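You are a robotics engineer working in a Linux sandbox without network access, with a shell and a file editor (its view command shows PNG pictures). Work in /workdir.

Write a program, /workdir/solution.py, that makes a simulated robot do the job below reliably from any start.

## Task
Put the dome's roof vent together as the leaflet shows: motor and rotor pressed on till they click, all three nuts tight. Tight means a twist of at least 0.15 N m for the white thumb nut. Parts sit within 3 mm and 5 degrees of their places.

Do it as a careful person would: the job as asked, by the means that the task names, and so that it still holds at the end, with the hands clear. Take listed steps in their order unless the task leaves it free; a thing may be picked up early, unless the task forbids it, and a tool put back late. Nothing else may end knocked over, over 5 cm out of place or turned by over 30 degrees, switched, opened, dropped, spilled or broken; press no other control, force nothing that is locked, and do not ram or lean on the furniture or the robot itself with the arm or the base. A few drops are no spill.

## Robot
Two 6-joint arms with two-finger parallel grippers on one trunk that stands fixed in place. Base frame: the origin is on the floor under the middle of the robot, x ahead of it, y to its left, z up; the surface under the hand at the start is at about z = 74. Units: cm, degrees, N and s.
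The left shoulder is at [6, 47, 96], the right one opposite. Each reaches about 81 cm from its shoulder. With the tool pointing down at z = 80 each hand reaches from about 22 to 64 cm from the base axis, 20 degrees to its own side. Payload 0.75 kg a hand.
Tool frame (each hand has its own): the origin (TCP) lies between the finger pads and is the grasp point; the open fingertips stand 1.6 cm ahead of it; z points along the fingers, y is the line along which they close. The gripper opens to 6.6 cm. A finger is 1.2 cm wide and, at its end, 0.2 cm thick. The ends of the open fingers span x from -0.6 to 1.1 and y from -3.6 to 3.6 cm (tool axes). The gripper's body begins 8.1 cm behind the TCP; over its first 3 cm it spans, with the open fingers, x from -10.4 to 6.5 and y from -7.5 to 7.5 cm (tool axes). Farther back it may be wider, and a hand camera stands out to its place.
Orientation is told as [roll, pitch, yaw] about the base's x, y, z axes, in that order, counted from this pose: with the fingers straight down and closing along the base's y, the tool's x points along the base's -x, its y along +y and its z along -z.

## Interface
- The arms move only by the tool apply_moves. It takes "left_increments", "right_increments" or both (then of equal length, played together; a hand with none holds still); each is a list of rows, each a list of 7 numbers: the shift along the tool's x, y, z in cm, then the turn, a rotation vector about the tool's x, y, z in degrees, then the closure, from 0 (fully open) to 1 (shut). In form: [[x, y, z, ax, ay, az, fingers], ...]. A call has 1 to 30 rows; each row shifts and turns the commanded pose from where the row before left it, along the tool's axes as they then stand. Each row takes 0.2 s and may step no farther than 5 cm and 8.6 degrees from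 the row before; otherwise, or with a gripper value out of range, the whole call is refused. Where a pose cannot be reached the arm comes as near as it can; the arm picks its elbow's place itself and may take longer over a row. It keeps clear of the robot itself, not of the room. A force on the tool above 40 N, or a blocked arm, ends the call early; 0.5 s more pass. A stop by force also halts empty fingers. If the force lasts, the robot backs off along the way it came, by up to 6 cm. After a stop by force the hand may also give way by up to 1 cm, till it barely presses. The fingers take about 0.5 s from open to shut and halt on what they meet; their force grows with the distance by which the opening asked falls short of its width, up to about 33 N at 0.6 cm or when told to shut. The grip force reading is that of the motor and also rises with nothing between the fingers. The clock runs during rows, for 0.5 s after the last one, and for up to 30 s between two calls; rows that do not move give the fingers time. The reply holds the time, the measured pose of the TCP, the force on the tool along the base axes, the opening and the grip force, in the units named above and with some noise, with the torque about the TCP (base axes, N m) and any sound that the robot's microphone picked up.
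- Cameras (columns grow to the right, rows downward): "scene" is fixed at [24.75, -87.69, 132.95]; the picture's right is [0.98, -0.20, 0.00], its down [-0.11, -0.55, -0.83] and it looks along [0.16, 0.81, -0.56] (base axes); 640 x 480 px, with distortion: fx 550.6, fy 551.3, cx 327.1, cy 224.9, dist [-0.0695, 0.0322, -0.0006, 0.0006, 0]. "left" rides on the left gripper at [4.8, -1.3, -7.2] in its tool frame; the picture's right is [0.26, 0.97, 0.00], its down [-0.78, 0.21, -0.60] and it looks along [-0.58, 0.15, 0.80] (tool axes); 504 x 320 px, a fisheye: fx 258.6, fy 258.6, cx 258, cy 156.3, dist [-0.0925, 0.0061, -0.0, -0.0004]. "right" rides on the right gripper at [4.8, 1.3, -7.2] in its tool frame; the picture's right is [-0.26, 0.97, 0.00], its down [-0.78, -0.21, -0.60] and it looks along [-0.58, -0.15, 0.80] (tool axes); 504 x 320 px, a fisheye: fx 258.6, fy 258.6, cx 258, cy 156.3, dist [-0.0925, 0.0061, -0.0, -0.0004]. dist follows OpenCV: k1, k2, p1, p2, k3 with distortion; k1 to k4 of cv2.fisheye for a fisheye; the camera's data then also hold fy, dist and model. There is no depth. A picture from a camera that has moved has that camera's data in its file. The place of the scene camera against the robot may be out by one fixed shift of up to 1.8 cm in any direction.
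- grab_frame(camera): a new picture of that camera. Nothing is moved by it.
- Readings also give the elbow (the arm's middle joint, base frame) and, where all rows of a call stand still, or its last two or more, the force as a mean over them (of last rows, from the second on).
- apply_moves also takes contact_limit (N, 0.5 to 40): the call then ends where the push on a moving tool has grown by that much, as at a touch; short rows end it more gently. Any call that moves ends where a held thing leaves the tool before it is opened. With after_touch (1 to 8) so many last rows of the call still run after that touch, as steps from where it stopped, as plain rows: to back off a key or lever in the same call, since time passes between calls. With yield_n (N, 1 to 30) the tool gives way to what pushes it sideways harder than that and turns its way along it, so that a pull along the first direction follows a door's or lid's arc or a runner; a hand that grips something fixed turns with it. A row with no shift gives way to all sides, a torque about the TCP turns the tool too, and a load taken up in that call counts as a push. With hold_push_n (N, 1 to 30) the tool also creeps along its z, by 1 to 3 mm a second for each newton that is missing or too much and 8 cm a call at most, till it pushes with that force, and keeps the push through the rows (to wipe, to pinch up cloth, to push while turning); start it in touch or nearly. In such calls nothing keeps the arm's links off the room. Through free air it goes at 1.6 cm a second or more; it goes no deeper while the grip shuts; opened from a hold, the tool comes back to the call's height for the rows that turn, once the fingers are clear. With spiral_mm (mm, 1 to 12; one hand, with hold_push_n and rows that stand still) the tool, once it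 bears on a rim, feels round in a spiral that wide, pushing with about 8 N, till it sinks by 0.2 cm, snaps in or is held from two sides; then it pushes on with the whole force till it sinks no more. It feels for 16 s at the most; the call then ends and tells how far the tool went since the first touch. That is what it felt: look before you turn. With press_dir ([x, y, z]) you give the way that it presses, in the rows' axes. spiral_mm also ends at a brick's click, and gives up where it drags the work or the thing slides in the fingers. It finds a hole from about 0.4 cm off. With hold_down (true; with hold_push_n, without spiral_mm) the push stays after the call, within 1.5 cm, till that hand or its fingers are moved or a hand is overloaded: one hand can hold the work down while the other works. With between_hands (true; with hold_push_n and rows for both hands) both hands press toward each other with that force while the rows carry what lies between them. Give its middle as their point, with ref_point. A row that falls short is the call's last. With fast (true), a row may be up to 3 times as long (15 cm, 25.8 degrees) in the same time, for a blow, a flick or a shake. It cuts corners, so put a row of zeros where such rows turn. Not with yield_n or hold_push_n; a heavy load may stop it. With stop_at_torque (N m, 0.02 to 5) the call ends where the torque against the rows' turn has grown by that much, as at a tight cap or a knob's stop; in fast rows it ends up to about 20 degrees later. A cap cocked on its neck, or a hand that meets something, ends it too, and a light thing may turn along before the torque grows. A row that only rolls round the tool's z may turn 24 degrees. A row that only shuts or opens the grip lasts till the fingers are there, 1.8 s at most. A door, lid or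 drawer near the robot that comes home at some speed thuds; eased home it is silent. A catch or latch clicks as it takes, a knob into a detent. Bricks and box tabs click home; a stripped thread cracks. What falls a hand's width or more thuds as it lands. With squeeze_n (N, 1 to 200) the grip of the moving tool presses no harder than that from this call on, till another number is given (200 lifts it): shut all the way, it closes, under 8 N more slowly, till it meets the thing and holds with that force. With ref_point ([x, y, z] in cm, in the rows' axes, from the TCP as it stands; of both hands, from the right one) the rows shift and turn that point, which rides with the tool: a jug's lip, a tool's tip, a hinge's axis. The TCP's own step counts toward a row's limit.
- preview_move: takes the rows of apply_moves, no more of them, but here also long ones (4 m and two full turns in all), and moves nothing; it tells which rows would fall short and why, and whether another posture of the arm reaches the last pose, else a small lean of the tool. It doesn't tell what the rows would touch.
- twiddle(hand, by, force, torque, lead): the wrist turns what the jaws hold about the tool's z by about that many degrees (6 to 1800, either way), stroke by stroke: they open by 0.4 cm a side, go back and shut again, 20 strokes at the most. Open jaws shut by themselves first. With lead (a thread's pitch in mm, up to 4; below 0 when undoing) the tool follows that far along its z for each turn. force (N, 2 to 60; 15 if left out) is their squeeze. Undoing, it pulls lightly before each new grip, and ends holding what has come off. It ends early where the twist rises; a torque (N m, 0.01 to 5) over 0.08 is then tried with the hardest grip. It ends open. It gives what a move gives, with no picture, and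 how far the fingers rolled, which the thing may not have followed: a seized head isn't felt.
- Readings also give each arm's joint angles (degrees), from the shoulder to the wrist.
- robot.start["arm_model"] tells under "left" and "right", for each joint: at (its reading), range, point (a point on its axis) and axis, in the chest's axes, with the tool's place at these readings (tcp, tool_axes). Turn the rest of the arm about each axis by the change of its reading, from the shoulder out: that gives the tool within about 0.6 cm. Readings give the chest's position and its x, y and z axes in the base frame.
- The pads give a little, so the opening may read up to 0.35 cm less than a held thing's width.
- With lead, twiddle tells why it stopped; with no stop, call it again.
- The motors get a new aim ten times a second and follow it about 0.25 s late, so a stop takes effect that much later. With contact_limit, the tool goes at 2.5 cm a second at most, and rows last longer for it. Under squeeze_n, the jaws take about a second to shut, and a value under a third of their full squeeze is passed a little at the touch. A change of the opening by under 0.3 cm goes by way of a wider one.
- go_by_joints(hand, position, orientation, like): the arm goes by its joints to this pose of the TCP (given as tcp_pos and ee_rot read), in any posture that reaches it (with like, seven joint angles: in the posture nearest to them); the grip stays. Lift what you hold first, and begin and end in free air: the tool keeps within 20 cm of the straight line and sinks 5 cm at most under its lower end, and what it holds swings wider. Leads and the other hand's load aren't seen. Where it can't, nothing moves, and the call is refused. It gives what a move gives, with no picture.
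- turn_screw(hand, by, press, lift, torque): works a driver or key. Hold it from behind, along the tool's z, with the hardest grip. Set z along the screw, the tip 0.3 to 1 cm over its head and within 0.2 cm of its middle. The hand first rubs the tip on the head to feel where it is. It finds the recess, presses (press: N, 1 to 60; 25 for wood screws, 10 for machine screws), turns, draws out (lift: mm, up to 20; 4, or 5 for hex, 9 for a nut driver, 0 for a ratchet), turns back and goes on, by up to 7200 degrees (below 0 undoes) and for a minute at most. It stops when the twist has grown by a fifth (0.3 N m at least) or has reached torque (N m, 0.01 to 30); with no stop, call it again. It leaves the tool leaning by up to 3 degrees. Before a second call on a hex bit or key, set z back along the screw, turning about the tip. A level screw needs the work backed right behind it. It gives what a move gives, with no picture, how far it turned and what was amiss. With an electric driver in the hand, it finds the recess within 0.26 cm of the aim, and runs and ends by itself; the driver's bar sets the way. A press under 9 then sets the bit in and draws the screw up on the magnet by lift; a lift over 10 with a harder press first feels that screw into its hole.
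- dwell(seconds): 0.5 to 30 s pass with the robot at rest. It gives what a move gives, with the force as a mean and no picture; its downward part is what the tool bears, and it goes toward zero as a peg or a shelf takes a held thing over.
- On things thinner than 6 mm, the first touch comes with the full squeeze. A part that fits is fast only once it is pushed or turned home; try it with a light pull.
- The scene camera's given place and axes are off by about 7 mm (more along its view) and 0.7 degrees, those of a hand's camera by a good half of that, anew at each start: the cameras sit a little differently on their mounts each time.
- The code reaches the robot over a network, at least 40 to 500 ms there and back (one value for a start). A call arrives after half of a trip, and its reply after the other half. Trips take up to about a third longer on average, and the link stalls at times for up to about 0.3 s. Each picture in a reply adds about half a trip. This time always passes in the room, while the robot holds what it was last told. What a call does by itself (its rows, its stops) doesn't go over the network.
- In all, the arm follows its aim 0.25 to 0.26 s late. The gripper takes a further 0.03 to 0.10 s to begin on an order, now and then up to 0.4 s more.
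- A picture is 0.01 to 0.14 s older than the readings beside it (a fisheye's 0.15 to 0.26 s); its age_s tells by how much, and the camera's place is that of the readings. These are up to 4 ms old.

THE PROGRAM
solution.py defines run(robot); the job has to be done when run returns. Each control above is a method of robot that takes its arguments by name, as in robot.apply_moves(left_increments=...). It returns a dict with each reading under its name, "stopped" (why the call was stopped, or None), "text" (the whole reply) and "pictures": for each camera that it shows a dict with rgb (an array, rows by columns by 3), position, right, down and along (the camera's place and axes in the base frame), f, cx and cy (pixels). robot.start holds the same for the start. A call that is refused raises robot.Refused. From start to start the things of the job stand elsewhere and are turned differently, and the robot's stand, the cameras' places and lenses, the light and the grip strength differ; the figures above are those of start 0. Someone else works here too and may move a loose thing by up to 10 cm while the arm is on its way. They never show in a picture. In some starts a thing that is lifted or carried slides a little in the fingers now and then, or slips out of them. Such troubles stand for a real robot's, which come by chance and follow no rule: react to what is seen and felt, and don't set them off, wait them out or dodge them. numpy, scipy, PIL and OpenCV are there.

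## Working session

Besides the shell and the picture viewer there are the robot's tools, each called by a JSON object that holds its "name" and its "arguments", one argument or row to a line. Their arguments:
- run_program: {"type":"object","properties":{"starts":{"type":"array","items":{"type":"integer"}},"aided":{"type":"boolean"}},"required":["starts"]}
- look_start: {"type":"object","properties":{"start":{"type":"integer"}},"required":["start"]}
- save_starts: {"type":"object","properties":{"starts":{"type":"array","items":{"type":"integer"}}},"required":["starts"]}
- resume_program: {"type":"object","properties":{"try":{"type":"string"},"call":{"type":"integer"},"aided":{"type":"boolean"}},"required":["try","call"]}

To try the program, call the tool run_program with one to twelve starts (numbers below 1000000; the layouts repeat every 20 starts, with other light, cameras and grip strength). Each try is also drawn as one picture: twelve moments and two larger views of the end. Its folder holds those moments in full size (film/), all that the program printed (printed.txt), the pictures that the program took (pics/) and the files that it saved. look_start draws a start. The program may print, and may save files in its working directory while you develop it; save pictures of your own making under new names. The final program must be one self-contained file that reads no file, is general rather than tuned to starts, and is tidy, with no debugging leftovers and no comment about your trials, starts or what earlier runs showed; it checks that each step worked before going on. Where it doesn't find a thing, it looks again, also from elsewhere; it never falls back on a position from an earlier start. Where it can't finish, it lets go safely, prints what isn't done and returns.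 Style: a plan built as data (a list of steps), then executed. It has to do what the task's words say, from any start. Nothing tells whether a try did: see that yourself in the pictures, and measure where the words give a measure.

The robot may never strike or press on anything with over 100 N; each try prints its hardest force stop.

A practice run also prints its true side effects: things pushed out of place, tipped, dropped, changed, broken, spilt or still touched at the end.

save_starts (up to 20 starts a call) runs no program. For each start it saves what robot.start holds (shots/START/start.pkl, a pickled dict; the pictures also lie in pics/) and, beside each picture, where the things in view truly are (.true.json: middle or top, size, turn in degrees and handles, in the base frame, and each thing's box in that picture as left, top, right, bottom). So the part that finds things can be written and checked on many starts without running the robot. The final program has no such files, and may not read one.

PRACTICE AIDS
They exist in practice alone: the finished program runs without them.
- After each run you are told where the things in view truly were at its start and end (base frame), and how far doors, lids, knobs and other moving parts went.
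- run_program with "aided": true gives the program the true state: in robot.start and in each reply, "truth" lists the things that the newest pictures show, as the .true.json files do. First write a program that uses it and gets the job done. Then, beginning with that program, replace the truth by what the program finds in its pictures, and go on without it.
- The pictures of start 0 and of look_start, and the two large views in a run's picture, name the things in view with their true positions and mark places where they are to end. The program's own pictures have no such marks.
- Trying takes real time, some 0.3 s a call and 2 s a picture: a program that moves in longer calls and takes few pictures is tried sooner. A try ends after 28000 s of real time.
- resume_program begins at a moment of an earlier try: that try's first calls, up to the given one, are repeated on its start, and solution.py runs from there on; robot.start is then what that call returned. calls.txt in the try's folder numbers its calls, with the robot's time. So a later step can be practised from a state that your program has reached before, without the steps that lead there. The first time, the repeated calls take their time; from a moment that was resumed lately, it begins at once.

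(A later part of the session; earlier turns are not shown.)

{"name": "run_program", "arguments": {
  "starts": [212,213,214,215,216,217,218,219,220,221,222,223],
  "aided": false
}}

```text
start 212: the program ran to its end; ended at 924 s after 631 calls; force stops 0; side effects: none; picture: runs/045_start212/film.png
truly, at the start (base frame, cm): vent housing middle [48.2, -14.1, 77.8], turned -90.0 degrees; insect screen middle [50.5, -33.8, 75.4], turned -67.0 degrees; solar hood middle [50.7, 5.8, 75.0], turned -90.0 degrees; fan motor middle [32.6, -20.0, 75.7], turned -110.0 degrees; fan rotor middle [35.9, -35.1, 75.0], turned -113.0 degrees; white thumb nut middle [33.8, 8.9, 74.8], turned -106.0 degrees; white thumb nut middle [33.8, 0.9, 74.8], turned -124.0 degrees; white thumb nut middle [29.4, -5.9, 74.8], turned -128.0 degrees; green mosaic pane middle [54.7, -52.9, 79.4], turned 0.0 degrees; vent leaflet middle [72.0, -31.2, 87.3], turned -90.0 degrees; yellow mosaic pane middle [54.7, -56.5, 79.4], turned 0.0 degrees; brass post middle [40.7, -59.2, 79.8], turned -90.0 degrees; brass post middle [35.7, -59.2, 79.8], turned -90.0 degrees; purple mosaic pane middle [54.7, -60.1, 79.4], turned 0.0 degrees; brass post middle [40.7, -64.2, 79.8], turned -90.0 degrees; purple mosaic pane middle [54.7, -63.7, 79.4], turned 0.0 degrees
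truly, at the end (base frame, cm): vent housing middle [48.7, -15.3, 77.8], turned -88.0 degrees; insect screen middle [48.7, -15.2, 78.8], turned -52.0 degrees; solar hood middle [48.8, -15.3, 81.2], turned -88.0 degrees; white thumb nut middle [45.1, -9.5, 81.5], turned 147.0 degrees; white thumb nut middle [55.5, -15.0, 81.5], turned 7.0 degrees; white thumb nut middle [45.5, -21.3, 81.5], turned -96.0 degrees; brass post middle [35.7, -59.2, 79.8], turned -90.0 degrees; brass post middle [40.7, -59.2, 79.8], turned -90.0 degrees; brass post middle [35.7, -64.2, 79.8], turned -90.0 degrees; brass post middle [40.7, -64.2, 79.8], turned -90.0 degrees; green mosaic pane middle [54.7, -52.9, 79.4], turned 0.0 degrees; yellow mosaic pane middle [54.7, -56.5, 79.4], turned 0.0 degrees; post holder middle [38.2, -64.2, 74.9], turned -90.0 degrees; brass post middle [35.7, -69.2, 79.8], turned -90.0 degrees; purple mosaic pane middle [54.7, -60.1, 79.4], turned 0.0 degrees; brass post middle [40.7, -69.2, 79.8], turned -90.0 degrees
truly, parts that move: dome door turns from 0 (shut) to 95 (open) degrees: 0 at the start, 0 to 0 on the way, 0 at the end
The vent is put together.

start 213: the program ran to its end; ended at 780 s after 639 calls; force stops 0; side effects: none; picture: runs/045_start213/film.png
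truly, at the start (base frame, cm): vent housing middle [48.3, -13.6, 77.8], turned -81.0 degrees; insect screen middle [51.2, -33.7, 75.4], turned -85.0 degrees; solar hood middle [50.7, 5.8, 75.0], turned -90.0 degrees; fan motor middle [30.3, -18.9, 75.7], turned -52.0 degrees; fan rotor middle [35.1, -30.9, 75.0], turned -106.0 degrees; white thumb nut middle [29.9, 8.5, 74.8], turned -111.0 degrees; white thumb nut middle [30.4, 0.4, 74.8], turned -81.0 degrees; white thumb nut middle [30.8, -8.9, 74.8], turned -106.0 degrees; green mosaic pane middle [54.7, -52.9, 79.4], turned 0.0 degrees; brass post middle [40.7, -59.2, 79.8], turned -90.0 degrees; yellow mosaic pane middle [54.7, -56.5, 79.4], turned 0.0 degrees; brass post middle [35.7, -59.2, 79.8], turned -90.0 degrees; vent leaflet middle [72.0, -31.2, 87.3], turned -90.0 degrees; purple mosaic pane middle [54.7, -60.1, 79.4], turned 0.0 degrees; brass post middle [40.7, -64.2, 79.8], turned -90.0 degrees; brass post middle [35.7, -64.2, 79.8], turned -90.0 degrees
truly, at the end (base frame, cm): vent housing middle [48.5, -14.5, 77.8], turned -84.0 degrees; insect screen middle [48.6, -14.4, 78.8], turned -66.0 degrees; solar hood middle [48.6, -14.5, 81.2], turned -84.0 degrees; white thumb nut middle [44.5, -9.0, 81.5], turned 145.0 degrees; white thumb nut middle [55.3, -13.8, 81.5], turned 49.0 degrees; white thumb nut middle [45.7, -20.7, 81.5], turned -70.0 degrees; brass post middle [35.7, -59.2, 79.8], turned -90.0 degrees; brass post middle [40.7, -59.2, 79.8], turned -90.0 degrees; brass post middle [35.7, -64.2, 79.8], turned -90.0 degrees; green mosaic pane middle [54.7, -52.9, 79.4], turned 0.0 degrees; brass post middle [40.7, -64.2, 79.8], turned -90.0 degrees; yellow mosaic pane middle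 [54.7, -56.5, 79.4], turned 0.0 degrees; post holder middle [38.2, -64.2, 74.9], turned -90.0 degrees; brass post middle [35.7, -69.2, 79.8], turned -90.0 degrees; purple mosaic pane middle [54.7, -60.1, 79.4], turned 0.0 degrees; brass post middle [40.7, -69.2, 79.8], turned -90.0 degrees
truly, parts that move: dome door turns from 0 (shut) to 95 (open) degrees: 0 at the start, 0 to 0 on the way, 0 at the end
The vent is put together.

start 214: the program ran to its end; ended at 349 s after 174 calls; force stops 0; side effects: none; picture: runs/045_start214/film.png
truly, at the start (base frame, cm): vent housing middle [48.2, -14.2, 77.8], turned -90.0 degrees; insect screen middle [53.2, -34.1, 75.4], turned -89.0 degrees; solar hood middle [50.7, 5.8, 75.0], turned -90.0 degrees; fan motor middle [29.5, -11.5, 75.7], turned -65.0 degrees; fan rotor middle [35.7, -31.8, 75.0], turned -97.0 degrees; white thumb nut middle [30.9, 10.2, 74.8], turned -59.0 degrees; white thumb nut middle [30.3, 3.6, 74.8], turned -110.0 degrees; white thumb nut middle [35.6, -2.0, 74.8], turned -77.0 degrees; vent leaflet middle [72.0, -31.2, 87.3], turned -90.0 degrees; green mosaic pane middle [54.7, -52.9, 79.4], turned 0.0 degrees; brass post middle [40.7, -59.2, 79.8], turned -90.0 degrees; brass post middle [35.7, -59.2, 79.8], turned -90.0 degrees; yellow mosaic pane middle [54.7, -56.5, 79.4], turned 0.0 degrees
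truly, at the end (base frame, cm): vent housing middle [48.1, -14.2, 77.8], turned -90.0 degrees; insect screen middle [53.2, -34.1, 75.4], turned -89.0 degrees; solar hood middle [50.7, 5.8, 75.0], turned -90.0 degrees; fan rotor middle [35.7, -31.8, 75.0], turned -97.0 degrees; white thumb nut middle [30.9, 10.2, 74.8], turned -59.0 degrees; white thumb nut middle [30.3, 3.6, 74.8], turned -110.0 degrees; white thumb nut middle [35.6, -2.0, 74.8], turned -77.0 degrees; brass post middle [35.7, -59.2, 79.8], turned -90.0 degrees; brass post middle [40.7, -59.2, 79.8], turned -90.0 degrees; brass post middle [35.7, -64.2, 79.8], turned -90.0 degrees; brass post middle [40.7, -64.2, 79.8], turned -90.0 degrees; green mosaic pane middle [54.7, -52.9, 79.4], turned 0.0 degrees; yellow mosaic pane middle [54.7, -56.5, 79.4], turned 0.0 degrees; post holder middle [38.2, -64.2, 74.9], turned -90.0 degrees; brass post middle [35.7, -69.2, 79.8], turned -90.0 degrees; purple mosaic pane middle [54.7, -60.1, 79.4], turned 0.0 degrees
truly, parts that move: dome door turns from 0 (shut) to 95 (open) degrees: 0 at the start, 0 to 0 on the way, 0 at the end
press the motor into its cup till it clicks: the motor left the fingers
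press the motor into its cup till it clicks: no motor was found
press the motor into its cup till it clicks: no motor was found
press the motor into its cup till it clicks: no motor was found
press the motor into its cup till it clicks: no motor was found
press the motor into its cup till it clicks: the fingers did not close on the motor
Not done: press the motor into its cup till it clicks; press the rotor onto the shaft till it clicks; set the screen on its ledge; set the hood on the studs; start the first nut; tighten the first nut; start the second nut; tighten the second nut; start the third nut; tighten the third nut; turn the vent back to how it stood; take the hands clear

start 215: the program ran to its end; ended at 1030 s after 585 calls; force stops 0; side effects: none; picture: runs/045_start215/film.png
truly, at the start (base frame, cm): vent housing middle [48.2, -14.2, 77.8], turned -90.0 degrees; insect screen middle [52.4, -35.4, 75.4], turned -89.0 degrees; solar hood middle [50.7, 5.8, 75.0], turned -90.0 degrees; fan motor middle [28.9, -17.8, 75.7], turned -101.0 degrees; fan rotor middle [36.1, -29.7, 75.0], turned -118.0 degrees; white thumb nut middle [31.7, 8.9, 74.8], turned -71.0 degrees; white thumb nut middle [29.6, -2.4, 74.8], turned -94.0 degrees; white thumb nut middle [37.2, -2.0, 74.8], turned -69.0 degrees
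truly, at the end (base frame, cm): vent housing middle [49.2, -13.9, 77.8], turned -88.0 degrees; insect screen middle [49.2, -13.9, 78.8], turned -69.0 degrees; solar hood middle [49.2, -13.9, 81.2], turned -89.0 degrees; white thumb nut middle [45.6, -8.1, 81.5], turned 165.0 degrees; white thumb nut middle [46.0, -19.9, 81.5], turned -63.0 degrees; white thumb nut middle [56.0, -13.7, 81.5], turned 66.0 degrees; brass post middle [35.7, -59.2, 79.8], turned -90.0 degrees; brass post middle [40.7, -59.2, 79.8], turned -90.0 degrees; brass post middle [35.7, -64.2, 79.8], turned -90.0 degrees; brass post middle [40.7, -64.2, 79.8], turned -90.0 degrees; green mosaic pane middle [54.7, -52.9, 79.4], turned 0.0 degrees; yellow mosaic pane middle [54.7, -56.5, 79.4], turned 0.0 degrees; post holder middle [38.2, -64.2, 74.9], turned -90.0 degrees; brass post middle [35.7, -69.2, 79.8], turned -90.0 degrees; brass post middle [40.7, -69.2, 79.8], turned -90.0 degrees; purple mosaic pane middle [54.7, -60.1, 79.4], turned 0.0 degrees
truly, parts that move: dome door turns from 0 (shut) to 95 (open) degrees: 0 at the start, 0 to 0 on the way, 0 at the end
The vent is put together.

start 216: the program ran to its end; ended at 819 s after 571 calls; force stops 0; side effects: none; picture: runs/045_start216/film.png
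truly, at the start (base frame, cm): vent housing middle [48.2, -14.2, 77.8], turned -90.0 degrees; insect screen middle [51.1, -34.4, 75.4], turned -67.0 degrees; solar hood middle [50.7, 5.8, 75.0], turned -90.0 degrees; fan motor middle [28.9, -18.7, 75.7], turned -60.0 degrees; fan rotor middle [34.3, -30.5, 75.0], turned -97.0 degrees; white thumb nut middle [29.4, -2.6, 74.8], turned -85.0 degrees; white thumb nut middle [31.6, 2.5, 74.8], turned -85.0 degrees; white thumb nut middle [36.3, -2.8, 74.8], turned -103.0 degrees; green mosaic pane middle [54.7, -52.9, 79.4], turned 0.0 degrees; brass post middle [40.7, -59.2, 79.8], turned -90.0 degrees; yellow mosaic pane middle [54.7, -56.5, 79.4], turned 0.0 degrees; brass post middle [35.7, -59.2, 79.8], turned -90.0 degrees; vent leaflet middle [72.0, -31.2, 87.3], turned -90.0 degrees; purple mosaic pane middle [54.7, -60.1, 79.4], turned 0.0 degrees; brass post middle [40.7, -64.2, 79.8], turned -90.0 degrees; brass post middle [35.7, -64.2, 79.8], turned -90.0 degrees
truly, at the end (base frame, cm): vent housing middle [49.2, -15.6, 77.8], turned -91.0 degrees; insect screen middle [49.3, -15.6, 78.8], turned -50.0 degrees; solar hood middle [49.2, -15.6, 81.2], turned -90.0 degrees; white thumb nut middle [45.8, -21.5, 81.5], turned -58.0 degrees; white thumb nut middle [45.9, -9.7, 81.5], turned 137.0 degrees; white thumb nut middle [56.0, -15.7, 81.5], turned 31.0 degrees; brass post middle [35.7, -59.2, 79.8], turned -90.0 degrees; brass post middle [40.7, -59.2, 79.8], turned -90.0 degrees; brass post middle [35.7, -64.2, 79.8], turned -90.0 degrees; brass post middle [40.7, -64.2, 79.8], turned -90.0 degrees; green mosaic pane middle [54.7, -52.9, 79.4], turned 0.0 degrees; yellow mosaic pane middle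 [54.7, -56.5, 79.4], turned 0.0 degrees; post holder middle [38.2, -64.2, 74.9], turned -90.0 degrees; brass post middle [35.7, -69.2, 79.8], turned -90.0 degrees; brass post middle [40.7, -69.2, 79.8], turned -90.0 degrees; purple mosaic pane middle [54.7, -60.1, 79.4], turned 0.0 degrees
truly, parts that move: dome door turns from 0 (shut) to 95 (open) degrees: 0 at the start, 0 to 0 on the way, 0 at the end
The vent is put together.

start 217: the program ran to its end; ended at 888 s after 670 calls; force stops 0; side effects: none; picture: runs/045_start217/film.png
truly, at the start (base frame, cm): vent housing middle [48.2, -14.2, 77.8], turned -90.0 degrees; insect screen middle [52.7, -34.8, 75.4], turned -86.0 degrees; solar hood middle [51.7, 5.3, 75.0], turned -93.0 degrees; fan motor middle [31.9, -22.0, 75.7], turned -71.0 degrees; fan rotor middle [36.7, -31.1, 75.0], turned -90.0 degrees; white thumb nut middle [32.1, 10.5, 74.8], turned -69.0 degrees; white thumb nut middle [28.3, -1.5, 74.8], turned -64.0 degrees; white thumb nut middle [33.9, -4.9, 74.8], turned -96.0 degrees; green mosaic pane middle [54.7, -52.9, 79.4], turned 0.0 degrees; brass post middle [35.7, -59.2, 79.8], turned -90.0 degrees; brass post middle [40.7, -59.2, 79.8], turned -90.0 degrees; vent leaflet middle [72.0, -31.2, 87.3], turned -90.0 degrees; yellow mosaic pane middle [54.7, -56.5, 79.4], turned 0.0 degrees; brass post middle [35.7, -64.2, 79.8], turned -90.0 degrees; brass post middle [40.7, -64.2, 79.8], turned -90.0 degrees; post holder middle [38.2, -64.2, 74.9], turned -90.0 degrees
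truly, at the end (base frame, cm): vent housing middle [48.5, -13.1, 77.8], turned -85.0 degrees; insect screen middle [48.5, -13.1, 78.8], turned -65.0 degrees; solar hood middle [48.5, -13.1, 81.2], turned -85.0 degrees; white thumb nut middle [44.5, -7.5, 81.5], turned -178.0 degrees; white thumb nut middle [55.2, -12.4, 81.5], turned 75.0 degrees; white thumb nut middle [45.6, -19.3, 81.5], turned -44.0 degrees; brass post middle [35.7, -59.2, 79.8], turned -90.0 degrees; brass post middle [40.7, -59.2, 79.8], turned -90.0 degrees; brass post middle [35.7, -64.2, 79.8], turned -90.0 degrees; brass post middle [40.7, -64.2, 79.8], turned -90.0 degrees; green mosaic pane middle [54.7, -52.9, 79.4], turned 0.0 degrees; yellow mosaic pane middle [54.7, -56.5, 79.4], turned 0.0 degrees; post holder middle [38.2, -64.2, 74.9], turned -90.0 degrees; brass post middle [35.7, -69.2, 79.8], turned -90.0 degrees; purple mosaic pane middle [54.7, -60.1, 79.4], turned 0.0 degrees; brass post middle [40.7, -69.2, 79.8], turned -90.0 degrees
truly, parts that move: dome door turns from 0 (shut) to 95 (open) degrees: 0 at the start, 0 to 0 on the way, 0 at the end
The vent is put together.

start 218: the program ran to its end; ended at 811 s after 594 calls; force stops 0; side effects: none; picture: runs/045_start218/film.png
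truly, at the start (base frame, cm): vent housing middle [47.2, -14.0, 77.8], turned -69.0 degrees; insect screen middle [51.7, -37.2, 75.4], turned -76.0 degrees; solar hood middle [50.7, 5.8, 75.0], turned -90.0 degrees; fan motor middle [29.6, -17.3, 75.7], turned -70.0 degrees; fan rotor middle [35.3, -30.0, 75.0], turned -103.0 degrees; white thumb nut middle [37.3, 13.1, 74.8], turned -90.0 degrees; white thumb nut middle [29.8, 0.9, 74.8], turned -91.0 degrees; white thumb nut middle [33.9, -2.7, 74.8], turned -60.0 degrees; brass post middle [35.7, -59.2, 79.8], turned -90.0 degrees; brass post middle [40.7, -59.2, 79.8], turned -90.0 degrees; green mosaic pane middle [54.7, -52.9, 79.4], turned 0.0 degrees; vent leaflet middle [72.0, -31.2, 87.3], turned -90.0 degrees
truly, at the end (base frame, cm): vent housing middle [47.2, -13.3, 77.8], turned -69.0 degrees; insect screen middle [47.3, -13.3, 78.8], turned -36.0 degrees; solar hood middle [47.2, -13.3, 81.2], turned -69.0 degrees; white thumb nut middle [42.0, -9.0, 81.5], turned -174.0 degrees; white thumb nut middle [53.6, -10.9, 81.5], turned 55.0 degrees; white thumb nut middle [46.2, -20.0, 81.5], turned -4.0 degrees; brass post middle [35.7, -59.2, 79.8], turned -90.0 degrees; brass post middle [40.7, -59.2, 79.8], turned -90.0 degrees; brass post middle [35.7, -64.2, 79.8], turned -90.0 degrees; brass post middle [40.7, -64.2, 79.8], turned -90.0 degrees; green mosaic pane middle [54.7, -52.9, 79.4], turned 0.0 degrees; yellow mosaic pane middle [54.7, -56.5, 79.4], turned 0.0 degrees; post holder middle [38.2, -64.2, 74.9], turned -90.0 degrees; brass post middle [35.7, -69.2, 79.8], turned -90.0 degrees; brass post middle [40.7, -69.2, 79.8], turned -90.0 degrees; purple mosaic pane middle [54.7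, -60.1, 79.4], turned 0.0 degrees
truly, parts that move: dome door turns from 0 (shut) to 95 (open) degrees: 0 at the start, 0 to 0 on the way, 0 at the end
The vent is put together.

start 219: the program ran to its end; ended at 813 s after 611 calls; force stops 0; side effects: none; picture: runs/045_start219/film.png
truly, at the start (base frame, cm): vent housing middle [48.2, -14.2, 77.8], turned -90.0 degrees; insect screen middle [51.9, -34.4, 75.4], turned -73.0 degrees; solar hood middle [50.5, 5.4, 75.0], turned -89.0 degrees; fan motor middle [31.4, -22.5, 75.7], turned -57.0 degrees; fan rotor middle [34.1, -33.0, 75.0], turned -104.0 degrees; white thumb nut middle [34.8, 8.5, 74.8], turned -92.0 degrees; white thumb nut middle [34.7, 0.2, 74.8], turned -91.0 degrees; white thumb nut middle [28.3, -9.7, 74.8], turned -57.0 degrees; green mosaic pane middle [54.7, -52.9, 79.4], turned 0.0 degrees; brass post middle [40.7, -59.2, 79.8], turned -90.0 degrees; brass post middle [35.7, -59.2, 79.8], turned -90.0 degrees; vent leaflet middle [72.0, -31.2, 87.3], turned -90.0 degrees; yellow mosaic pane middle [54.7, -56.5, 79.4], turned 0.0 degrees; purple mosaic pane middle [54.7, -60.1, 79.4], turned 0.0 degrees; brass post middle [40.7, -64.2, 79.8], turned -90.0 degrees; brass post middle [35.7, -64.2, 79.8], turned -90.0 degrees
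truly, at the end (base frame, cm): vent housing middle [48.0, -14.9, 77.8], turned -85.0 degrees; insect screen middle [48.0, -14.9, 78.8], turned -55.0 degrees; solar hood middle [48.1, -14.9, 81.2], turned -86.0 degrees; white thumb nut middle [44.1, -9.3, 81.5], turned 161.0 degrees; white thumb nut middle [54.8, -14.3, 81.5], turned 30.0 degrees; white thumb nut middle [45.1, -21.0, 81.5], turned -3.0 degrees; brass post middle [35.7, -59.2, 79.8], turned -90.0 degrees; brass post middle [40.7, -59.2, 79.8], turned -90.0 degrees; brass post middle [35.7, -64.2, 79.8], turned -90.0 degrees; brass post middle [40.7, -64.2, 79.8], turned -90.0 degrees; green mosaic pane middle [54.7, -52.9, 79.4], turned 0.0 degrees; yellow mosaic pane middle [54.7, -56.5, 79.4], turned 0.0 degrees; post holder middle [38.2, -64.2, 74.9], turned -90.0 degrees; brass post middle [35.7, -69.2, 79.8], turned -90.0 degrees; purple mosaic pane middle [54.7, -60.1, 79.4], turned 0.0 degrees; brass post middle [40.7, -69.2, 79.8], turned -90.0 degrees
truly, parts that move: dome door turns from 0 (shut) to 95 (open) degrees: 0 at the start, 0 to 0 on the way, 0 at the end
tighten the third nut: the vent was not seen from the side
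The vent is put together.

start 220: the program ran to its end; ended at 791 s after 599 calls; force stops 0; side effects: none; picture: runs/045_start220/film.png
truly, at the start (base frame, cm): vent housing middle [48.2, -14.2, 77.8], turned -90.0 degrees; insect screen middle [51.8, -35.2, 75.4], turned -86.0 degrees; solar hood middle [50.7, 5.8, 75.0], turned -90.0 degrees; fan motor middle [29.8, -17.8, 75.7], turned -105.0 degrees; fan rotor middle [36.7, -31.1, 75.0], turned -90.0 degrees; white thumb nut middle [29.5, 3.2, 74.8], turned -123.0 degrees; white thumb nut middle [28.7, -9.0, 74.8], turned -67.0 degrees; white thumb nut middle [34.9, -5.3, 74.8], turned -82.0 degrees; brass post middle [35.7, -59.2, 79.8], turned -90.0 degrees; brass post middle [40.7, -59.2, 79.8], turned -90.0 degrees
truly, at the end (base frame, cm): vent housing middle [47.6, -12.8, 77.8], turned -83.0 degrees; insect screen middle [47.6, -12.9, 78.8], turned -65.0 degrees; solar hood middle [47.6, -12.8, 81.2], turned -84.0 degrees; white thumb nut middle [43.5, -7.4, 81.5], turned 127.0 degrees; white thumb nut middle [45.0, -19.1, 81.5], turned 6.0 degrees; white thumb nut middle [54.3, -11.9, 81.5], turned 66.0 degrees; brass post middle [35.7, -59.2, 79.8], turned -90.0 degrees; brass post middle [40.7, -59.2, 79.8], turned -90.0 degrees; brass post middle [35.7, -64.2, 79.8], turned -90.0 degrees; brass post middle [40.7, -64.2, 79.8], turned -90.0 degrees; green mosaic pane middle [54.7, -52.9, 79.4], turned 0.0 degrees; yellow mosaic pane middle [54.7, -56.5, 79.4], turned 0.0 degrees; post holder middle [38.2, -64.2, 74.9], turned -90.0 degrees; brass post middle [35.7, -69.2, 79.8], turned -90.0 degrees; brass post middle [40.7, -69.2, 79.8], turned -90.0 degrees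; purple mosaic pane middle [54.7, -60.1, 79.4], turned 0.0 degrees
truly, parts that move: dome door turns from 0 (shut) to 95 (open) degrees: 0 at the start, 0 to 0 on the way, 0 at the end
The vent is put together.

start 221: the program ran to its end; ended at 883 s after 628 calls; force stops 0; side effects: none; picture: runs/045_start221/film.png
truly, at the start (base frame, cm): vent housing middle [48.2, -14.2, 77.8], turned -90.0 degrees; insect screen middle [49.8, -37.2, 75.4], turned -58.0 degrees; solar hood middle [50.7, 5.8, 75.0], turned -90.0 degrees; fan motor middle [30.2, -18.9, 75.7], turned -105.0 degrees; fan rotor middle [34.1, -29.2, 75.0], turned -83.0 degrees; white thumb nut middle [27.8, -2.6, 74.8], turned -61.0 degrees; white thumb nut middle [28.6, -9.8, 74.8], turned -63.0 degrees; white thumb nut middle [36.7, -2.0, 74.8], turned -111.0 degrees; green mosaic pane middle [54.7, -52.9, 79.4], turned 0.0 degrees; brass post middle [40.7, -59.2, 79.8], turned -90.0 degrees; brass post middle [35.7, -59.2, 79.8], turned -90.0 degrees; yellow mosaic pane middle [54.7, -56.5, 79.4], turned 0.0 degrees; brass post middle [40.7, -64.2, 79.8], turned -90.0 degrees; purple mosaic pane middle [54.7, -60.1, 79.4], turned 0.0 degrees; brass post middle [35.7, -64.2, 79.8], turned -90.0 degrees; purple mosaic pane middle [54.7, -63.7, 79.4], turned 0.0 degrees
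truly, at the end (base frame, cm): vent housing middle [48.2, -14.5, 77.8], turned -89.0 degrees; insect screen middle [48.2, -14.5, 78.8], turned -45.0 degrees; solar hood middle [48.2, -14.5, 81.2], turned -90.0 degrees; white thumb nut middle [55.0, -14.4, 81.5], turned 86.0 degrees; white thumb nut middle [44.8, -20.4, 81.5], turned -7.0 degrees; white thumb nut middle [44.7, -8.6, 81.5], turned -167.0 degrees; brass post middle [35.7, -59.2, 79.8], turned -90.0 degrees; brass post middle [40.7, -59.2, 79.8], turned -90.0 degrees; brass post middle [35.7, -64.2, 79.8], turned -90.0 degrees; brass post middle [40.7, -64.2, 79.8], turned -90.0 degrees; green mosaic pane middle [54.7, -52.9, 79.4], turned 0.0 degrees; yellow mosaic pane middle [54.7, -56.5, 79.4], turned 0.0 degrees; post holder middle [38.2, -64.2, 74.9], turned -90.0 degrees; brass post middle [35.7, -69.2, 79.8], turned -90.0 degrees; purple mosaic pane middle [54.7, -60.1, 79.4], turned 0.0 degrees; brass post middle [40.7, -69.2, 79.8], turned -90.0 degrees
truly, parts that move: dome door turns from 0 (shut) to 95 (open) degrees: 0 at the start, 0 to 0 on the way, 0 at the end
The vent is put together.

start 222: the program ran to its end; ended at 775 s after 612 calls; force stops 0; side effects: none; picture: runs/045_start222/film.png
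truly, at the start (base frame, cm): vent housing middle [47.8, -12.7, 77.8], turned -93.0 degrees; insect screen middle [52.7, -32.2, 75.4], turned -90.0 degrees; solar hood middle [50.7, 5.8, 75.0], turned -90.0 degrees; fan motor middle [28.5, -20.3, 75.7], turned -94.0 degrees; fan rotor middle [39.4, -36.2, 75.0], turned -76.0 degrees; white thumb nut middle [35.6, 9.3, 74.8], turned -68.0 degrees; white thumb nut middle [30.3, 2.8, 74.8], turned -95.0 degrees; white thumb nut middle [31.7, -6.0, 74.8], turned -105.0 degrees; green mosaic pane middle [54.7, -52.9, 79.4], turned 0.0 degrees; brass post middle [40.7, -59.2, 79.8], turned -90.0 degrees; brass post middle [35.7, -59.2, 79.8], turned -90.0 degrees; yellow mosaic pane middle [54.7, -56.5, 79.4], turned 0.0 degrees; vent leaflet middle [72.0, -31.2, 87.3], turned -90.0 degrees; brass post middle [40.7, -64.2, 79.8], turned -90.0 degrees; purple mosaic pane middle [54.7, -60.1, 79.4], turned 0.0 degrees; brass post middle [35.7, -64.2, 79.8], turned -90.0 degrees
truly, at the end (base frame, cm): vent housing middle [48.1, -13.0, 77.8], turned -88.0 degrees; insect screen middle [48.1, -13.0, 78.8], turned -78.0 degrees; solar hood middle [48.0, -12.9, 81.2], turned -88.0 degrees; white thumb nut middle [44.4, -7.2, 81.5], turned 177.0 degrees; white thumb nut middle [54.9, -12.7, 81.5], turned 42.0 degrees; white thumb nut middle [44.9, -19.0, 81.5], turned -57.0 degrees; brass post middle [35.7, -59.2, 79.8], turned -90.0 degrees; brass post middle [40.7, -59.2, 79.8], turned -90.0 degrees; brass post middle [35.7, -64.2, 79.8], turned -90.0 degrees; brass post middle [40.7, -64.2, 79.8], turned -90.0 degrees; green mosaic pane middle [54.7, -52.9, 79.4], turned 0.0 degrees; yellow mosaic pane middle [54.7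, -56.5, 79.4], turned 0.0 degrees; post holder middle [38.2, -64.2, 74.9], turned -90.0 degrees; brass post middle [35.7, -69.2, 79.8], turned -90.0 degrees; brass post middle [40.7, -69.2, 79.8], turned -90.0 degrees; purple mosaic pane middle [54.7, -60.1, 79.4], turned 0.0 degrees
truly, parts that move: dome door turns from 0 (shut) to 95 (open) degrees: 0 at the start, 0 to 0 on the way, 0 at the end
The vent is put together.

start 223: the program ran to its end; ended at 821 s after 644 calls; force stops 0; side effects: none; picture: runs/045_start223/film.png
truly, at the start (base frame, cm): vent housing middle [48.2, -14.2, 77.8], turned -90.0 degrees; insect screen middle [49.8, -35.3, 75.4], turned -97.0 degrees; solar hood middle [50.7, 5.8, 75.0], turned -90.0 degrees; fan motor middle [28.9, -12.6, 75.7], turned -125.0 degrees; fan rotor middle [35.0, -31.6, 75.0], turned -82.0 degrees; white thumb nut middle [33.3, 9.0, 74.8], turned -103.0 degrees; white thumb nut middle [28.3, -0.9, 74.8], turned -76.0 degrees; white thumb nut middle [35.1, -1.1, 74.8], turned -124.0 degrees; brass post middle [35.7, -59.2, 79.8], turned -90.0 degrees; brass post middle [40.7, -59.2, 79.8], turned -90.0 degrees; green mosaic pane middle [54.7, -52.9, 79.4], turned 0.0 degrees; vent leaflet middle [72.0, -31.2, 87.3], turned -90.0 degrees
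truly, at the end (base frame, cm): vent housing middle [47.3, -13.4, 77.8], turned -87.0 degrees; insect screen middle [47.3, -13.4, 78.8], turned -84.0 degrees; solar hood middle [47.4, -13.4, 81.2], turned -87.0 degrees; white thumb nut middle [43.6, -7.7, 81.5], turned 105.0 degrees; white thumb nut middle [44.2, -19.4, 81.5], turned -38.0 degrees; white thumb nut middle [54.1, -13.0, 81.5], turned 0.0 degrees; brass post middle [35.7, -59.2, 79.8], turned -90.0 degrees; brass post middle [40.7, -59.2, 79.8], turned -90.0 degrees; brass post middle [35.7, -64.2, 79.8], turned -90.0 degrees; green mosaic pane middle [54.7, -52.9, 79.4], turned 0.0 degrees; brass post middle [40.7, -64.2, 79.8], turned -90.0 degrees; yellow mosaic pane middle [54.7, -56.5, 79.4], turned 0.0 degrees; post holder middle [38.2, -64.2, 74.9], turned -90.0 degrees; brass post middle [35.7, -69.2, 79.8], turned -90.0 degrees; purple mosaic pane middle [54.7, -60.1, 79.4], turned 0.0 degrees; brass post middle [40.7, -69.2, 79.8], turned -90.0 degrees
truly, parts that move: dome door turns from 0 (shut) to 95 (open) degrees: 0 at the start, 0 to 0 on the way, 0 at the end
The vent is put together.
```

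View /workdir/runs/045_start214/film.png

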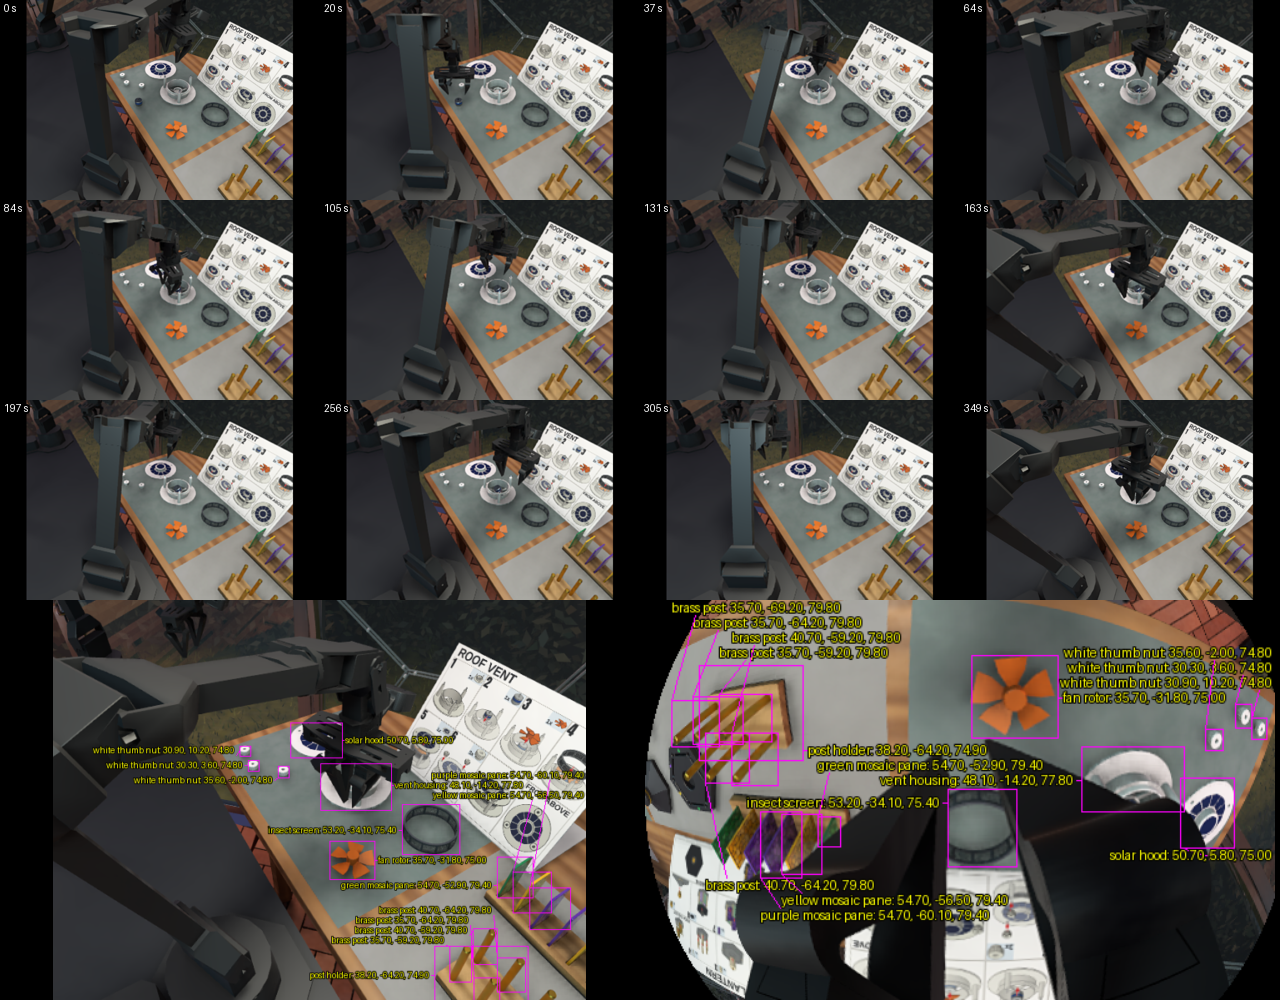

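```bash
cd /workdir; ls runs/045_start214 runs/045_start214/pics | head -150 | tr '\n' ' '; sed -n 1,45p runs/045_start214/calls.txt | cut -c1-160
```

```text
runs/045_start214: calls.txt film film.png pics printed.txt solution.py  runs/045_start214/pics: 000_left.json 000_left.png 000_right.json 000_right.png 000_scene.json 000_scene.png 004_right.json 004_right.png 006_right.json 006_right.png 009_right.json 009_right.png 011_right.json 011_right.png 014_right.json 014_right.png 018_right.json 018_right.png 023_right.json 023_right.png 029_right.json 029_right.png 031_right.json 031_right.png 041_right.json 041_right.png 043_right.json 043_right.png 046_right.json 046_right.png 048_right.json 048_right.png 051_right.json 051_right.png 053_right.json 053_right.png 057_right.json 057_right.png 059_right.json 059_right.png 062_right.json 062_right.png 065_right.json 065_right.png 070_left.json 070_left.png 073_left.json 073_left.png 077_right.json 077_right.png 079_right.json 079_right.png 081_right.json 081_right.png 084_right.json 084_right.png 086_right.json 086_right.png 089_right.json 089_right.png 092_right.json 092_right.png 094_right.json 094_right.png 097_right.json 097_right.png 099_right.json 099_right.png 103_left.json 103_left.png 105_left.json 105_left.png 109_right.json 109_right.png 111_right.json 111_right.png 113_right.json 113_right.png 116_right.json 116_right.png 118_right.json 118_right.png 121_right.json 121_right.png 123_right.json 123_right.png 126_right.json 126_right.png 128_right.json 128_right.png 130_right.json 130_right.png 133_right.json 133_right.png 136_left.json 136_left.png 139_left.json 139_left.png 142_right.json 142_right.png 144_right.json 144_right.png 146_right.json 146_right.png 149_right.json 149_right.png 151_right.json 151_right.png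 153_right.json 153_right.png 156_right.json 156_right.png 158_right.json 158_right.png 160_right.json 160_right.png 163_right.json 163_right.png 165_right.json 165_right.png 167_right.json 167_right.png 170_right.json 170_right.png 172_right.json 172_right.png 174_right.json 174_right.png 176_right.json 176_right.png 179_right.json 179_right.png 181_right.json 181_right.png 184_left.json 184_left.png 187_left.json 187_left.png 190_right.json 190_right.png 192_right.json 1 3.1 s apply_moves
2 5.0 s apply_moves
3 5.2 s grab_frame
4 8.6 s apply_moves
5 8.8 s grab_frame
6 11.4 s apply_moves
7 11.6 s grab_frame
8 15.9 s apply_moves
9 16.1 s grab_frame
10 20.5 s apply_moves
11 20.7 s grab_frame
12 22.8 s apply_moves
13 23.6 s apply_moves
14 24.6 s apply_moves
15 24.8 s grab_frame
16 26.0 s apply_moves
17 26.9 s apply_moves
18 27.7 s apply_moves
19 27.9 s grab_frame
20 28.9 s apply_moves
21 29.8 s apply_moves
22 30.6 s apply_moves
23 31.6 s apply_moves
24 31.8 s grab_frame
25 33.0 s apply_moves
26 33.1 s grab_frame
27 36.8 s apply_moves
28 37.6 s apply_moves
29 38.5 s apply_moves
30 39.6 s apply_moves
31 41.2 s apply_moves
32 42.7 s apply_moves
33 43.6 s go_by_joints
34 43.8 s grab_frame
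35 45.5 s apply_moves
36 45.6 s grab_frame
37 48.7 s apply_moves
38 48.9 s grab_frame
39 53.1 s apply_moves
40 53.3 s grab_frame
41 59.1 s apply_moves
42 59.2 s grab_frame
43 64.0 s apply_moves
44 64.1 s grab_frame
45 69.1 s apply_moves
```

```bash
cd /workdir && ls runs/045_start214/pics/*.png | tail -8 | tr '\n' ' '; python3 - <<'E'
import cv2,glob,numpy as np
fs=sorted(glob.glob('runs/045_start214/pics/*_right.png'))
sel=['runs/045_start214/pics/041_right.png','runs/045_start214/pics/043_right.png',fs[-2],fs[-1]]
ims=[cv2.resize(cv2.imread(f),None,fx=1.5,fy=1.5,interpolation=cv2.INTER_CUBIC) for f in sel]
cv2.imwrite('pics/b.png',np.vstack([np.hstack(ims[:2]),np.hstack(ims[2:])]))
E
cat dev/v.py | head -40
```

```text
runs/045_start214/pics/181_right.png runs/045_start214/pics/184_left.png runs/045_start214/pics/187_left.png runs/045_start214/pics/190_right.png runs/045_start214/pics/192_right.png runs/045_start214/pics/194_right.png runs/045_start214/pics/196_right.png runs/045_start214/pics/203_right.png from dims import *
PARTS = {p.name: p for p in (HOUSING, MOTOR, ROTOR, SCREEN, HOOD, NUT)}
def built(r):
    w=r['wanted']
    return WITH_HOOD if 'hood' not in w else WITH_SCREEN if 'screen' not in w else WITH_ROTOR if 'rotor' not in w else WITH_MOTOR if 'motor' not in w else HOUSING.shape
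def at(L,n): return [r for r in L if r['n']>=n][0]
def tr(r,w): return [t for t in r['truth'] if w in t['name']]
if __name__=='__main__':
    ims=[]
    for a in sys.argv[1].split(','):
        if ':' in a: run,a=a.split(':');L=log(run)
        r=at(L,int(a));P=pic(r);cov=[];im=None
        if r['load'] and r['side']=='right':
            p=PARTS[r['load']];cov=[(p.shape,P.tool@r['grasp'])];im=draw(Sight(P,p.shape),P.tool@r['grasp'],2,gamma=.75)
        S=Sight(P,built(r),covers=cov);f=track(S,r['site'] if r['side']=='right' or r['site_left'] is None else r['site_left'],[1,1,.5,1,1,3],24)
        im=draw(S,f.place,2,img=im,gamma=.75);cv2.putText(im,'%d %.2f'%(r['n'],f.score),(4,20),0,.6,(0,255,255));ims.append(im)
    mont(ims,'/workdir/pics/b.png',2,float(sys.argv[2]) if len(sys.argv)>2 else .9)
```

View /workdir/pics/b.png

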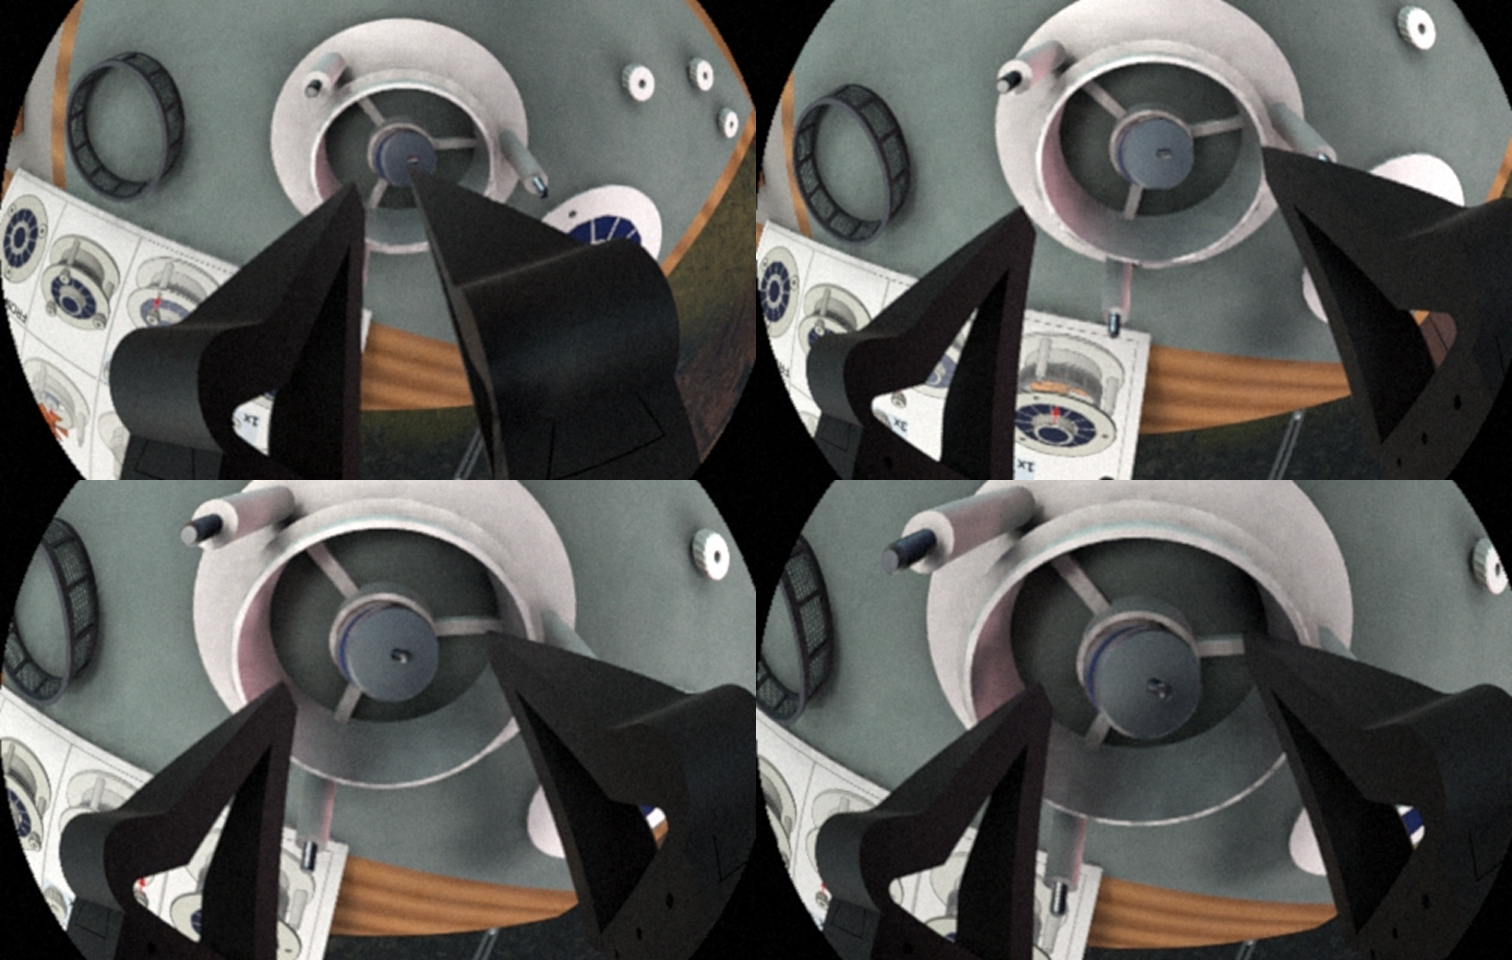

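```bash
cd /workdir && for d in runs/042_start* runs/040_start*; do echo -n "$(basename $d): "; grep -E "snap|click|pop" $d/moves.txt | sed -E 's/^([0-9]+) [0-9.]+ ([^ ]+).* F \[[^,]*, [^,]*, ([^]]*)\].*heard.: .{1,3}(.{0,8}).*/\2 \3 \4/' | tr '\n' '|' | sed 's/bear\/move//g'; echo; done; grep -h heard runs/042_start164/moves.txt | sed -E 's/.*\{/{/' | sort | uniq -c
```

```text
042_start149: bear_till_click/ 12.2 ap'}|touch_down/ 6.8 ap'}|
042_start160: touch_down/ 4.3 ap'}|touch_down/ 13.3 ap'}|
042_start161: touch_down/ 9.8 ap'}|touch_down/ 13.4 ap'}|
042_start162: touch_down/ 10.2 ap'}|touch_down/ 8.7 ap'}|
042_start163: touch_down/ 10.5 ap'}|touch_down/ 10.0 ap'}|
042_start164: 37 41.4 bear_till_click/ r ents=3 [48.63, -14.36, 77.35] [-2.5, 3.7, 27.9] F [-4.8, -5.4, 12.8] T [0.08, 0.12, 0.03] w 3.04 33.4 |38 42.8 bear_till_click/ r ents=4 [48.64, -14.36, 77.34] [-2.5, 3.7, 28.0] F [-6.1, -4.9, 17.6] T [-0.07, 0.36, 0.07] w 3.04 32.5 |39 44.3 bear_till_click/ r ents=5 [48.65, -14.35, 77.34] [-2.4, 3.7, 28.2] F [-13.5, -11.1, 20.3] T [0.09, 0.26, 0.05] w 3.04 33.2 |bear_till_click/ 22.6 ap'}|set_on/let_go/grip 1.0 p'}|bear_till_click/ 8.2 ap'}|set_on/insert/trim 4.2 ap'}|
042_start165: touch_down/ 7.6 ap'}|touch_down/ 14.0 ap'}|
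042_start166: 49 54.4 bear_till_click/ r ents=3 [48.12, -12.99, 77.56] [-0.1, 1.0, 31.9] F [-1.6, -0.4, 6.6] T [-0.15, 0.25, 0.01] w 3.04 33.3 |bear_till_click/ 12.6 ap'}|set_on/insert/trim 3.7 ap'}|
042_start167: 55 85.7 bear_till_click/ r ents=3 [48.38, -14.14, 77.59] [-0.7, 1.1, 31.3] F [-4.7, -3.2, 4.4] T [-0.12, 0.16, -0.02] w 3.04 32.8 |bear_till_click/ 17.6 ap'}|touch_down/ 13.9 ap'}|
042_start168: 32 45.1 bear_till_click/ r ents=3 [48.32, -12.42, 78.42] [-4.0, -0.5, 40.0] F [-11.2, -8.5, 12.2] T [-0.05, 0.05, 0.01] w 3.05 29.1 |33 46.7 bear_till_click/ r ents=4 [48.29, -12.43, 78.4] [-4.0, -0.5, 40.0] F [-11.5, -8.1, 15.0] T [-0.15, 0.17, 0.03] w 3.05 29.0 |bear_till_click/ 9.9 ap'}|75 94.6 bear_till_click/ r ents=3 [48.45, -12.28, 80.73] [-4.0, -0.2, 39.3] F [-6.7, -6.1, 9.0] T [-0.14, 0.16, -0.05] w 1.15 0.2 |76 96.1 bear_till_click/ r ents=4 [48.46, -12.27, 80.72] [-4.0, -0.2, 39.3] F [-7.2, -6.3, 12.5] T [-0.24, 0.25, -0.03] w 1.15 0.3 |77 97.9 bear_till_click/ r ents=5 [48.47, -12.27, 80.72] [-4.0, -0.2, 39.3] F [-6.5, -6.1, 16.8] T [-0.33, 0.39, -0.07] w 1.15 0.0 |78 99.8 bear_till_click/ r ents=6 [48.48, -12.26, 80.71] [-4.0, -0.2, 39.3] F [-9.4, -7.7, 18.4] T [-0.35, 0.4, -0.04] w 1.15 0.9 |79 102.0 bear_till_click/ r ents=7 [48.49, -12.26, 80.72] [-4.0, -0.2, 39.2] F [-13.8, -12.3, 20.6] T [-0.36, 0.38, -0.03] w 1.15 0.5 |bear_till_click/ 25.7 p'}|95 121.8 bear_till_click/ r ents=3 [48.55, -12.14, 80.74] [-4.1, -0.3, 39.2] F [-2.0, -3.2, 6.1] T [-0.07, 0.16, -0.02] w 1.07 0.1 |96 123.3 bear_till_click/ r ents=4 [48.66, -12.05, 80.72] [-4.1, -0.7, 39.2] F [-0.9, -1.0, 14.6] T [-0.24, 0.32, -0.02] w 1.07 0.3 |97 125.1 bear_till_click/ r ents=5 [48.73, -12.01, 80.75] [-4.1, -1.0, 39.3] F [-11.8, -9.2, 18.8] T [-0.35, 0.39, -0.02] w 1.07 0.0 |98 127.0 bear_till_click/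 r ents=6 [48.98, -11.83, 80.87] [-4.0, -1.8, 39.3] F [-1.0, -1.0, 22.1] T [-0.32, 0.47, -0.06] w 1.07 0.7 |99 129.2 bear_till_click/ r ents=7 [49.32, -11.57, 80.92] [-3.9, -3.0, 39.3] F [-1.8, -0.9, 18.4] T [-0.29, 0.34, -0.03] w 1.07 0.1 |100 131.6 bear_till_click/ r ents=8 [49.66, -11.25, 80.85] [-3.8, -4.5, 39.3] F [-1.7, -1.1, 21.1] T [-0.34, 0.37, -0.03] w 1.07 0.8 |116 150.0 bear_till_click/ r ents=3 [48.35, -12.2, 80.72] [-4.6, -0.5, 39.4] F [2.3, 2.2, 12.3] T [-0.17, 0.24, -0.04] w 1.12 0.3 |117 151.5 bear_till_click/ r ents=4 [48.41, -12.14, 80.73] [-4.6, -0.7, 39.4] F [-2.5, -2.1, 16.2] T [-0.31, 0.34, -0.02] w 1.12 0.3 |118 153.2 bear_till_click/ r ents=5 [48.42, -12.12, 80.74] [-4.6, -0.8, 39.3] F [-8.3, -6.1, 16.3] T [-0.31, 0.39, -0.01] w 1.12 0.4 |119 155.2 bear_till_click/ r ents=6 [48.54, -12.01, 80.8] [-4.5, -1.3, 39.3] F [-4.9, -3.0, 23.2] T [-0.43, 0.46, -0.07] w 1.12 0.1 |120 157.5 bear_till_click/ r ents=7 [48.87, -11.76, 80.99] [-4.4, -2.6, 39.3] F [0.5, 1.2, 24.2] T [-0.33, 0.46, -0.09] w 1.12 0.7 |121 159.8 bear_till_click/ r ents=8 [49.23, -11.45, 80.95] [-4.3, -4.1, 39.4] F [-1.5, 0.8, 23.0] T [-0.35, 0.4, -0.05] w 1.12 0.2 |138 179.3 bear_till_click/ r ents=3 [48.51, -12.18, 80.74] [-4.3, -0.3, 39.3] F [-6.3, -4.9, 7.3] T [-0.16, 0.15, -0.02] w 1.1 0.0 |139 180.8 bear_till_click/ r ents=4 [48.56, -12.14, 80.74] [-4.2, -0.4, 39.3] F [-2.3, -1.8, 13.8] T [-0.26, 0.28, -0.01] w 1.1 0.0 |140 182.5 bear_till_click/ r ents=5 [48.62, -12.09, 80.74] [-4.2, -0.6, 39.3] F [-4.6, -2.6, 20.0] T [-0.37, 0.43, 0.02] w 1.1 0.0 |141 184.4 bear_till_click/ r ents=6 [48.65, -12.05, 80.76] [-4.2, -0.8, 39.3] F [-7.3, -6.2, 22.7] T [-0.35, 0.46, -0.06] w 1.1 0.2 |142 186.6 bear_till_click/ r ents=7 [48.93, -11.83, 80.9] [-4.2, -1.9, 39.3] F [-2.9, -4.3, 23.8] T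 [-0.28, 0.5, -0.05] w 1.1 0.2 |143 188.9 bear_till_click/ r ents=8 [49.37, -11.45, 80.92] [-4.1, -3.5, 39.3] F [-3.6, -3.1, 19.6] T [-0.32, 0.35, -0.02] w 1.1 0.3 |
042_start170: touch_down/ 11.3 ap'}|touch_down/ 4.2 ap'}|
042_start171: bear_till_click/ 9.0 ap'}|touch_down/ 7.5 ap'}|
040_start101: touch_down/ 10.4 ap'}|touch_down/ 11.9 ap'}|
040_start105: touch_down/ 9.7 ap'}|touch_down/ 9.1 ap'}|
040_start111: touch_down/ 12.7 ap'}|touch_down/ 9.3 ap'}|
040_start115: 
040_start123: touch_down/ 7.8 ap'}|touch_down/ 12.6 ap'}|
040_start124: bear_till_click/ 8.8 ap'}|touch_down/ 6.4 ap'}|
040_start127: touch_down/ 7.6 ap'}|touch_down/ 7.3 ap'}|
040_start133: bear_till_click/ 11.2 ap'}|touch_down/ 11.2 ap'}|
040_start136: touch_down/ 11.6 ap'}|touch_down/ 15.2 ap'}|
040_start137: touch_down/ 9.8 ap'}|set_on/insert/trim 2.7 ap'}|
040_start138: touch_down/ 8.3 ap'}|touch_down/ 12.3 ap'}|
040_start139: touch_down/ 5.5 ap'}|touch_down/ 11.6 ap'}|
      1 {'heard': 'pop'}
      3 {'heard': 'snap'}
```

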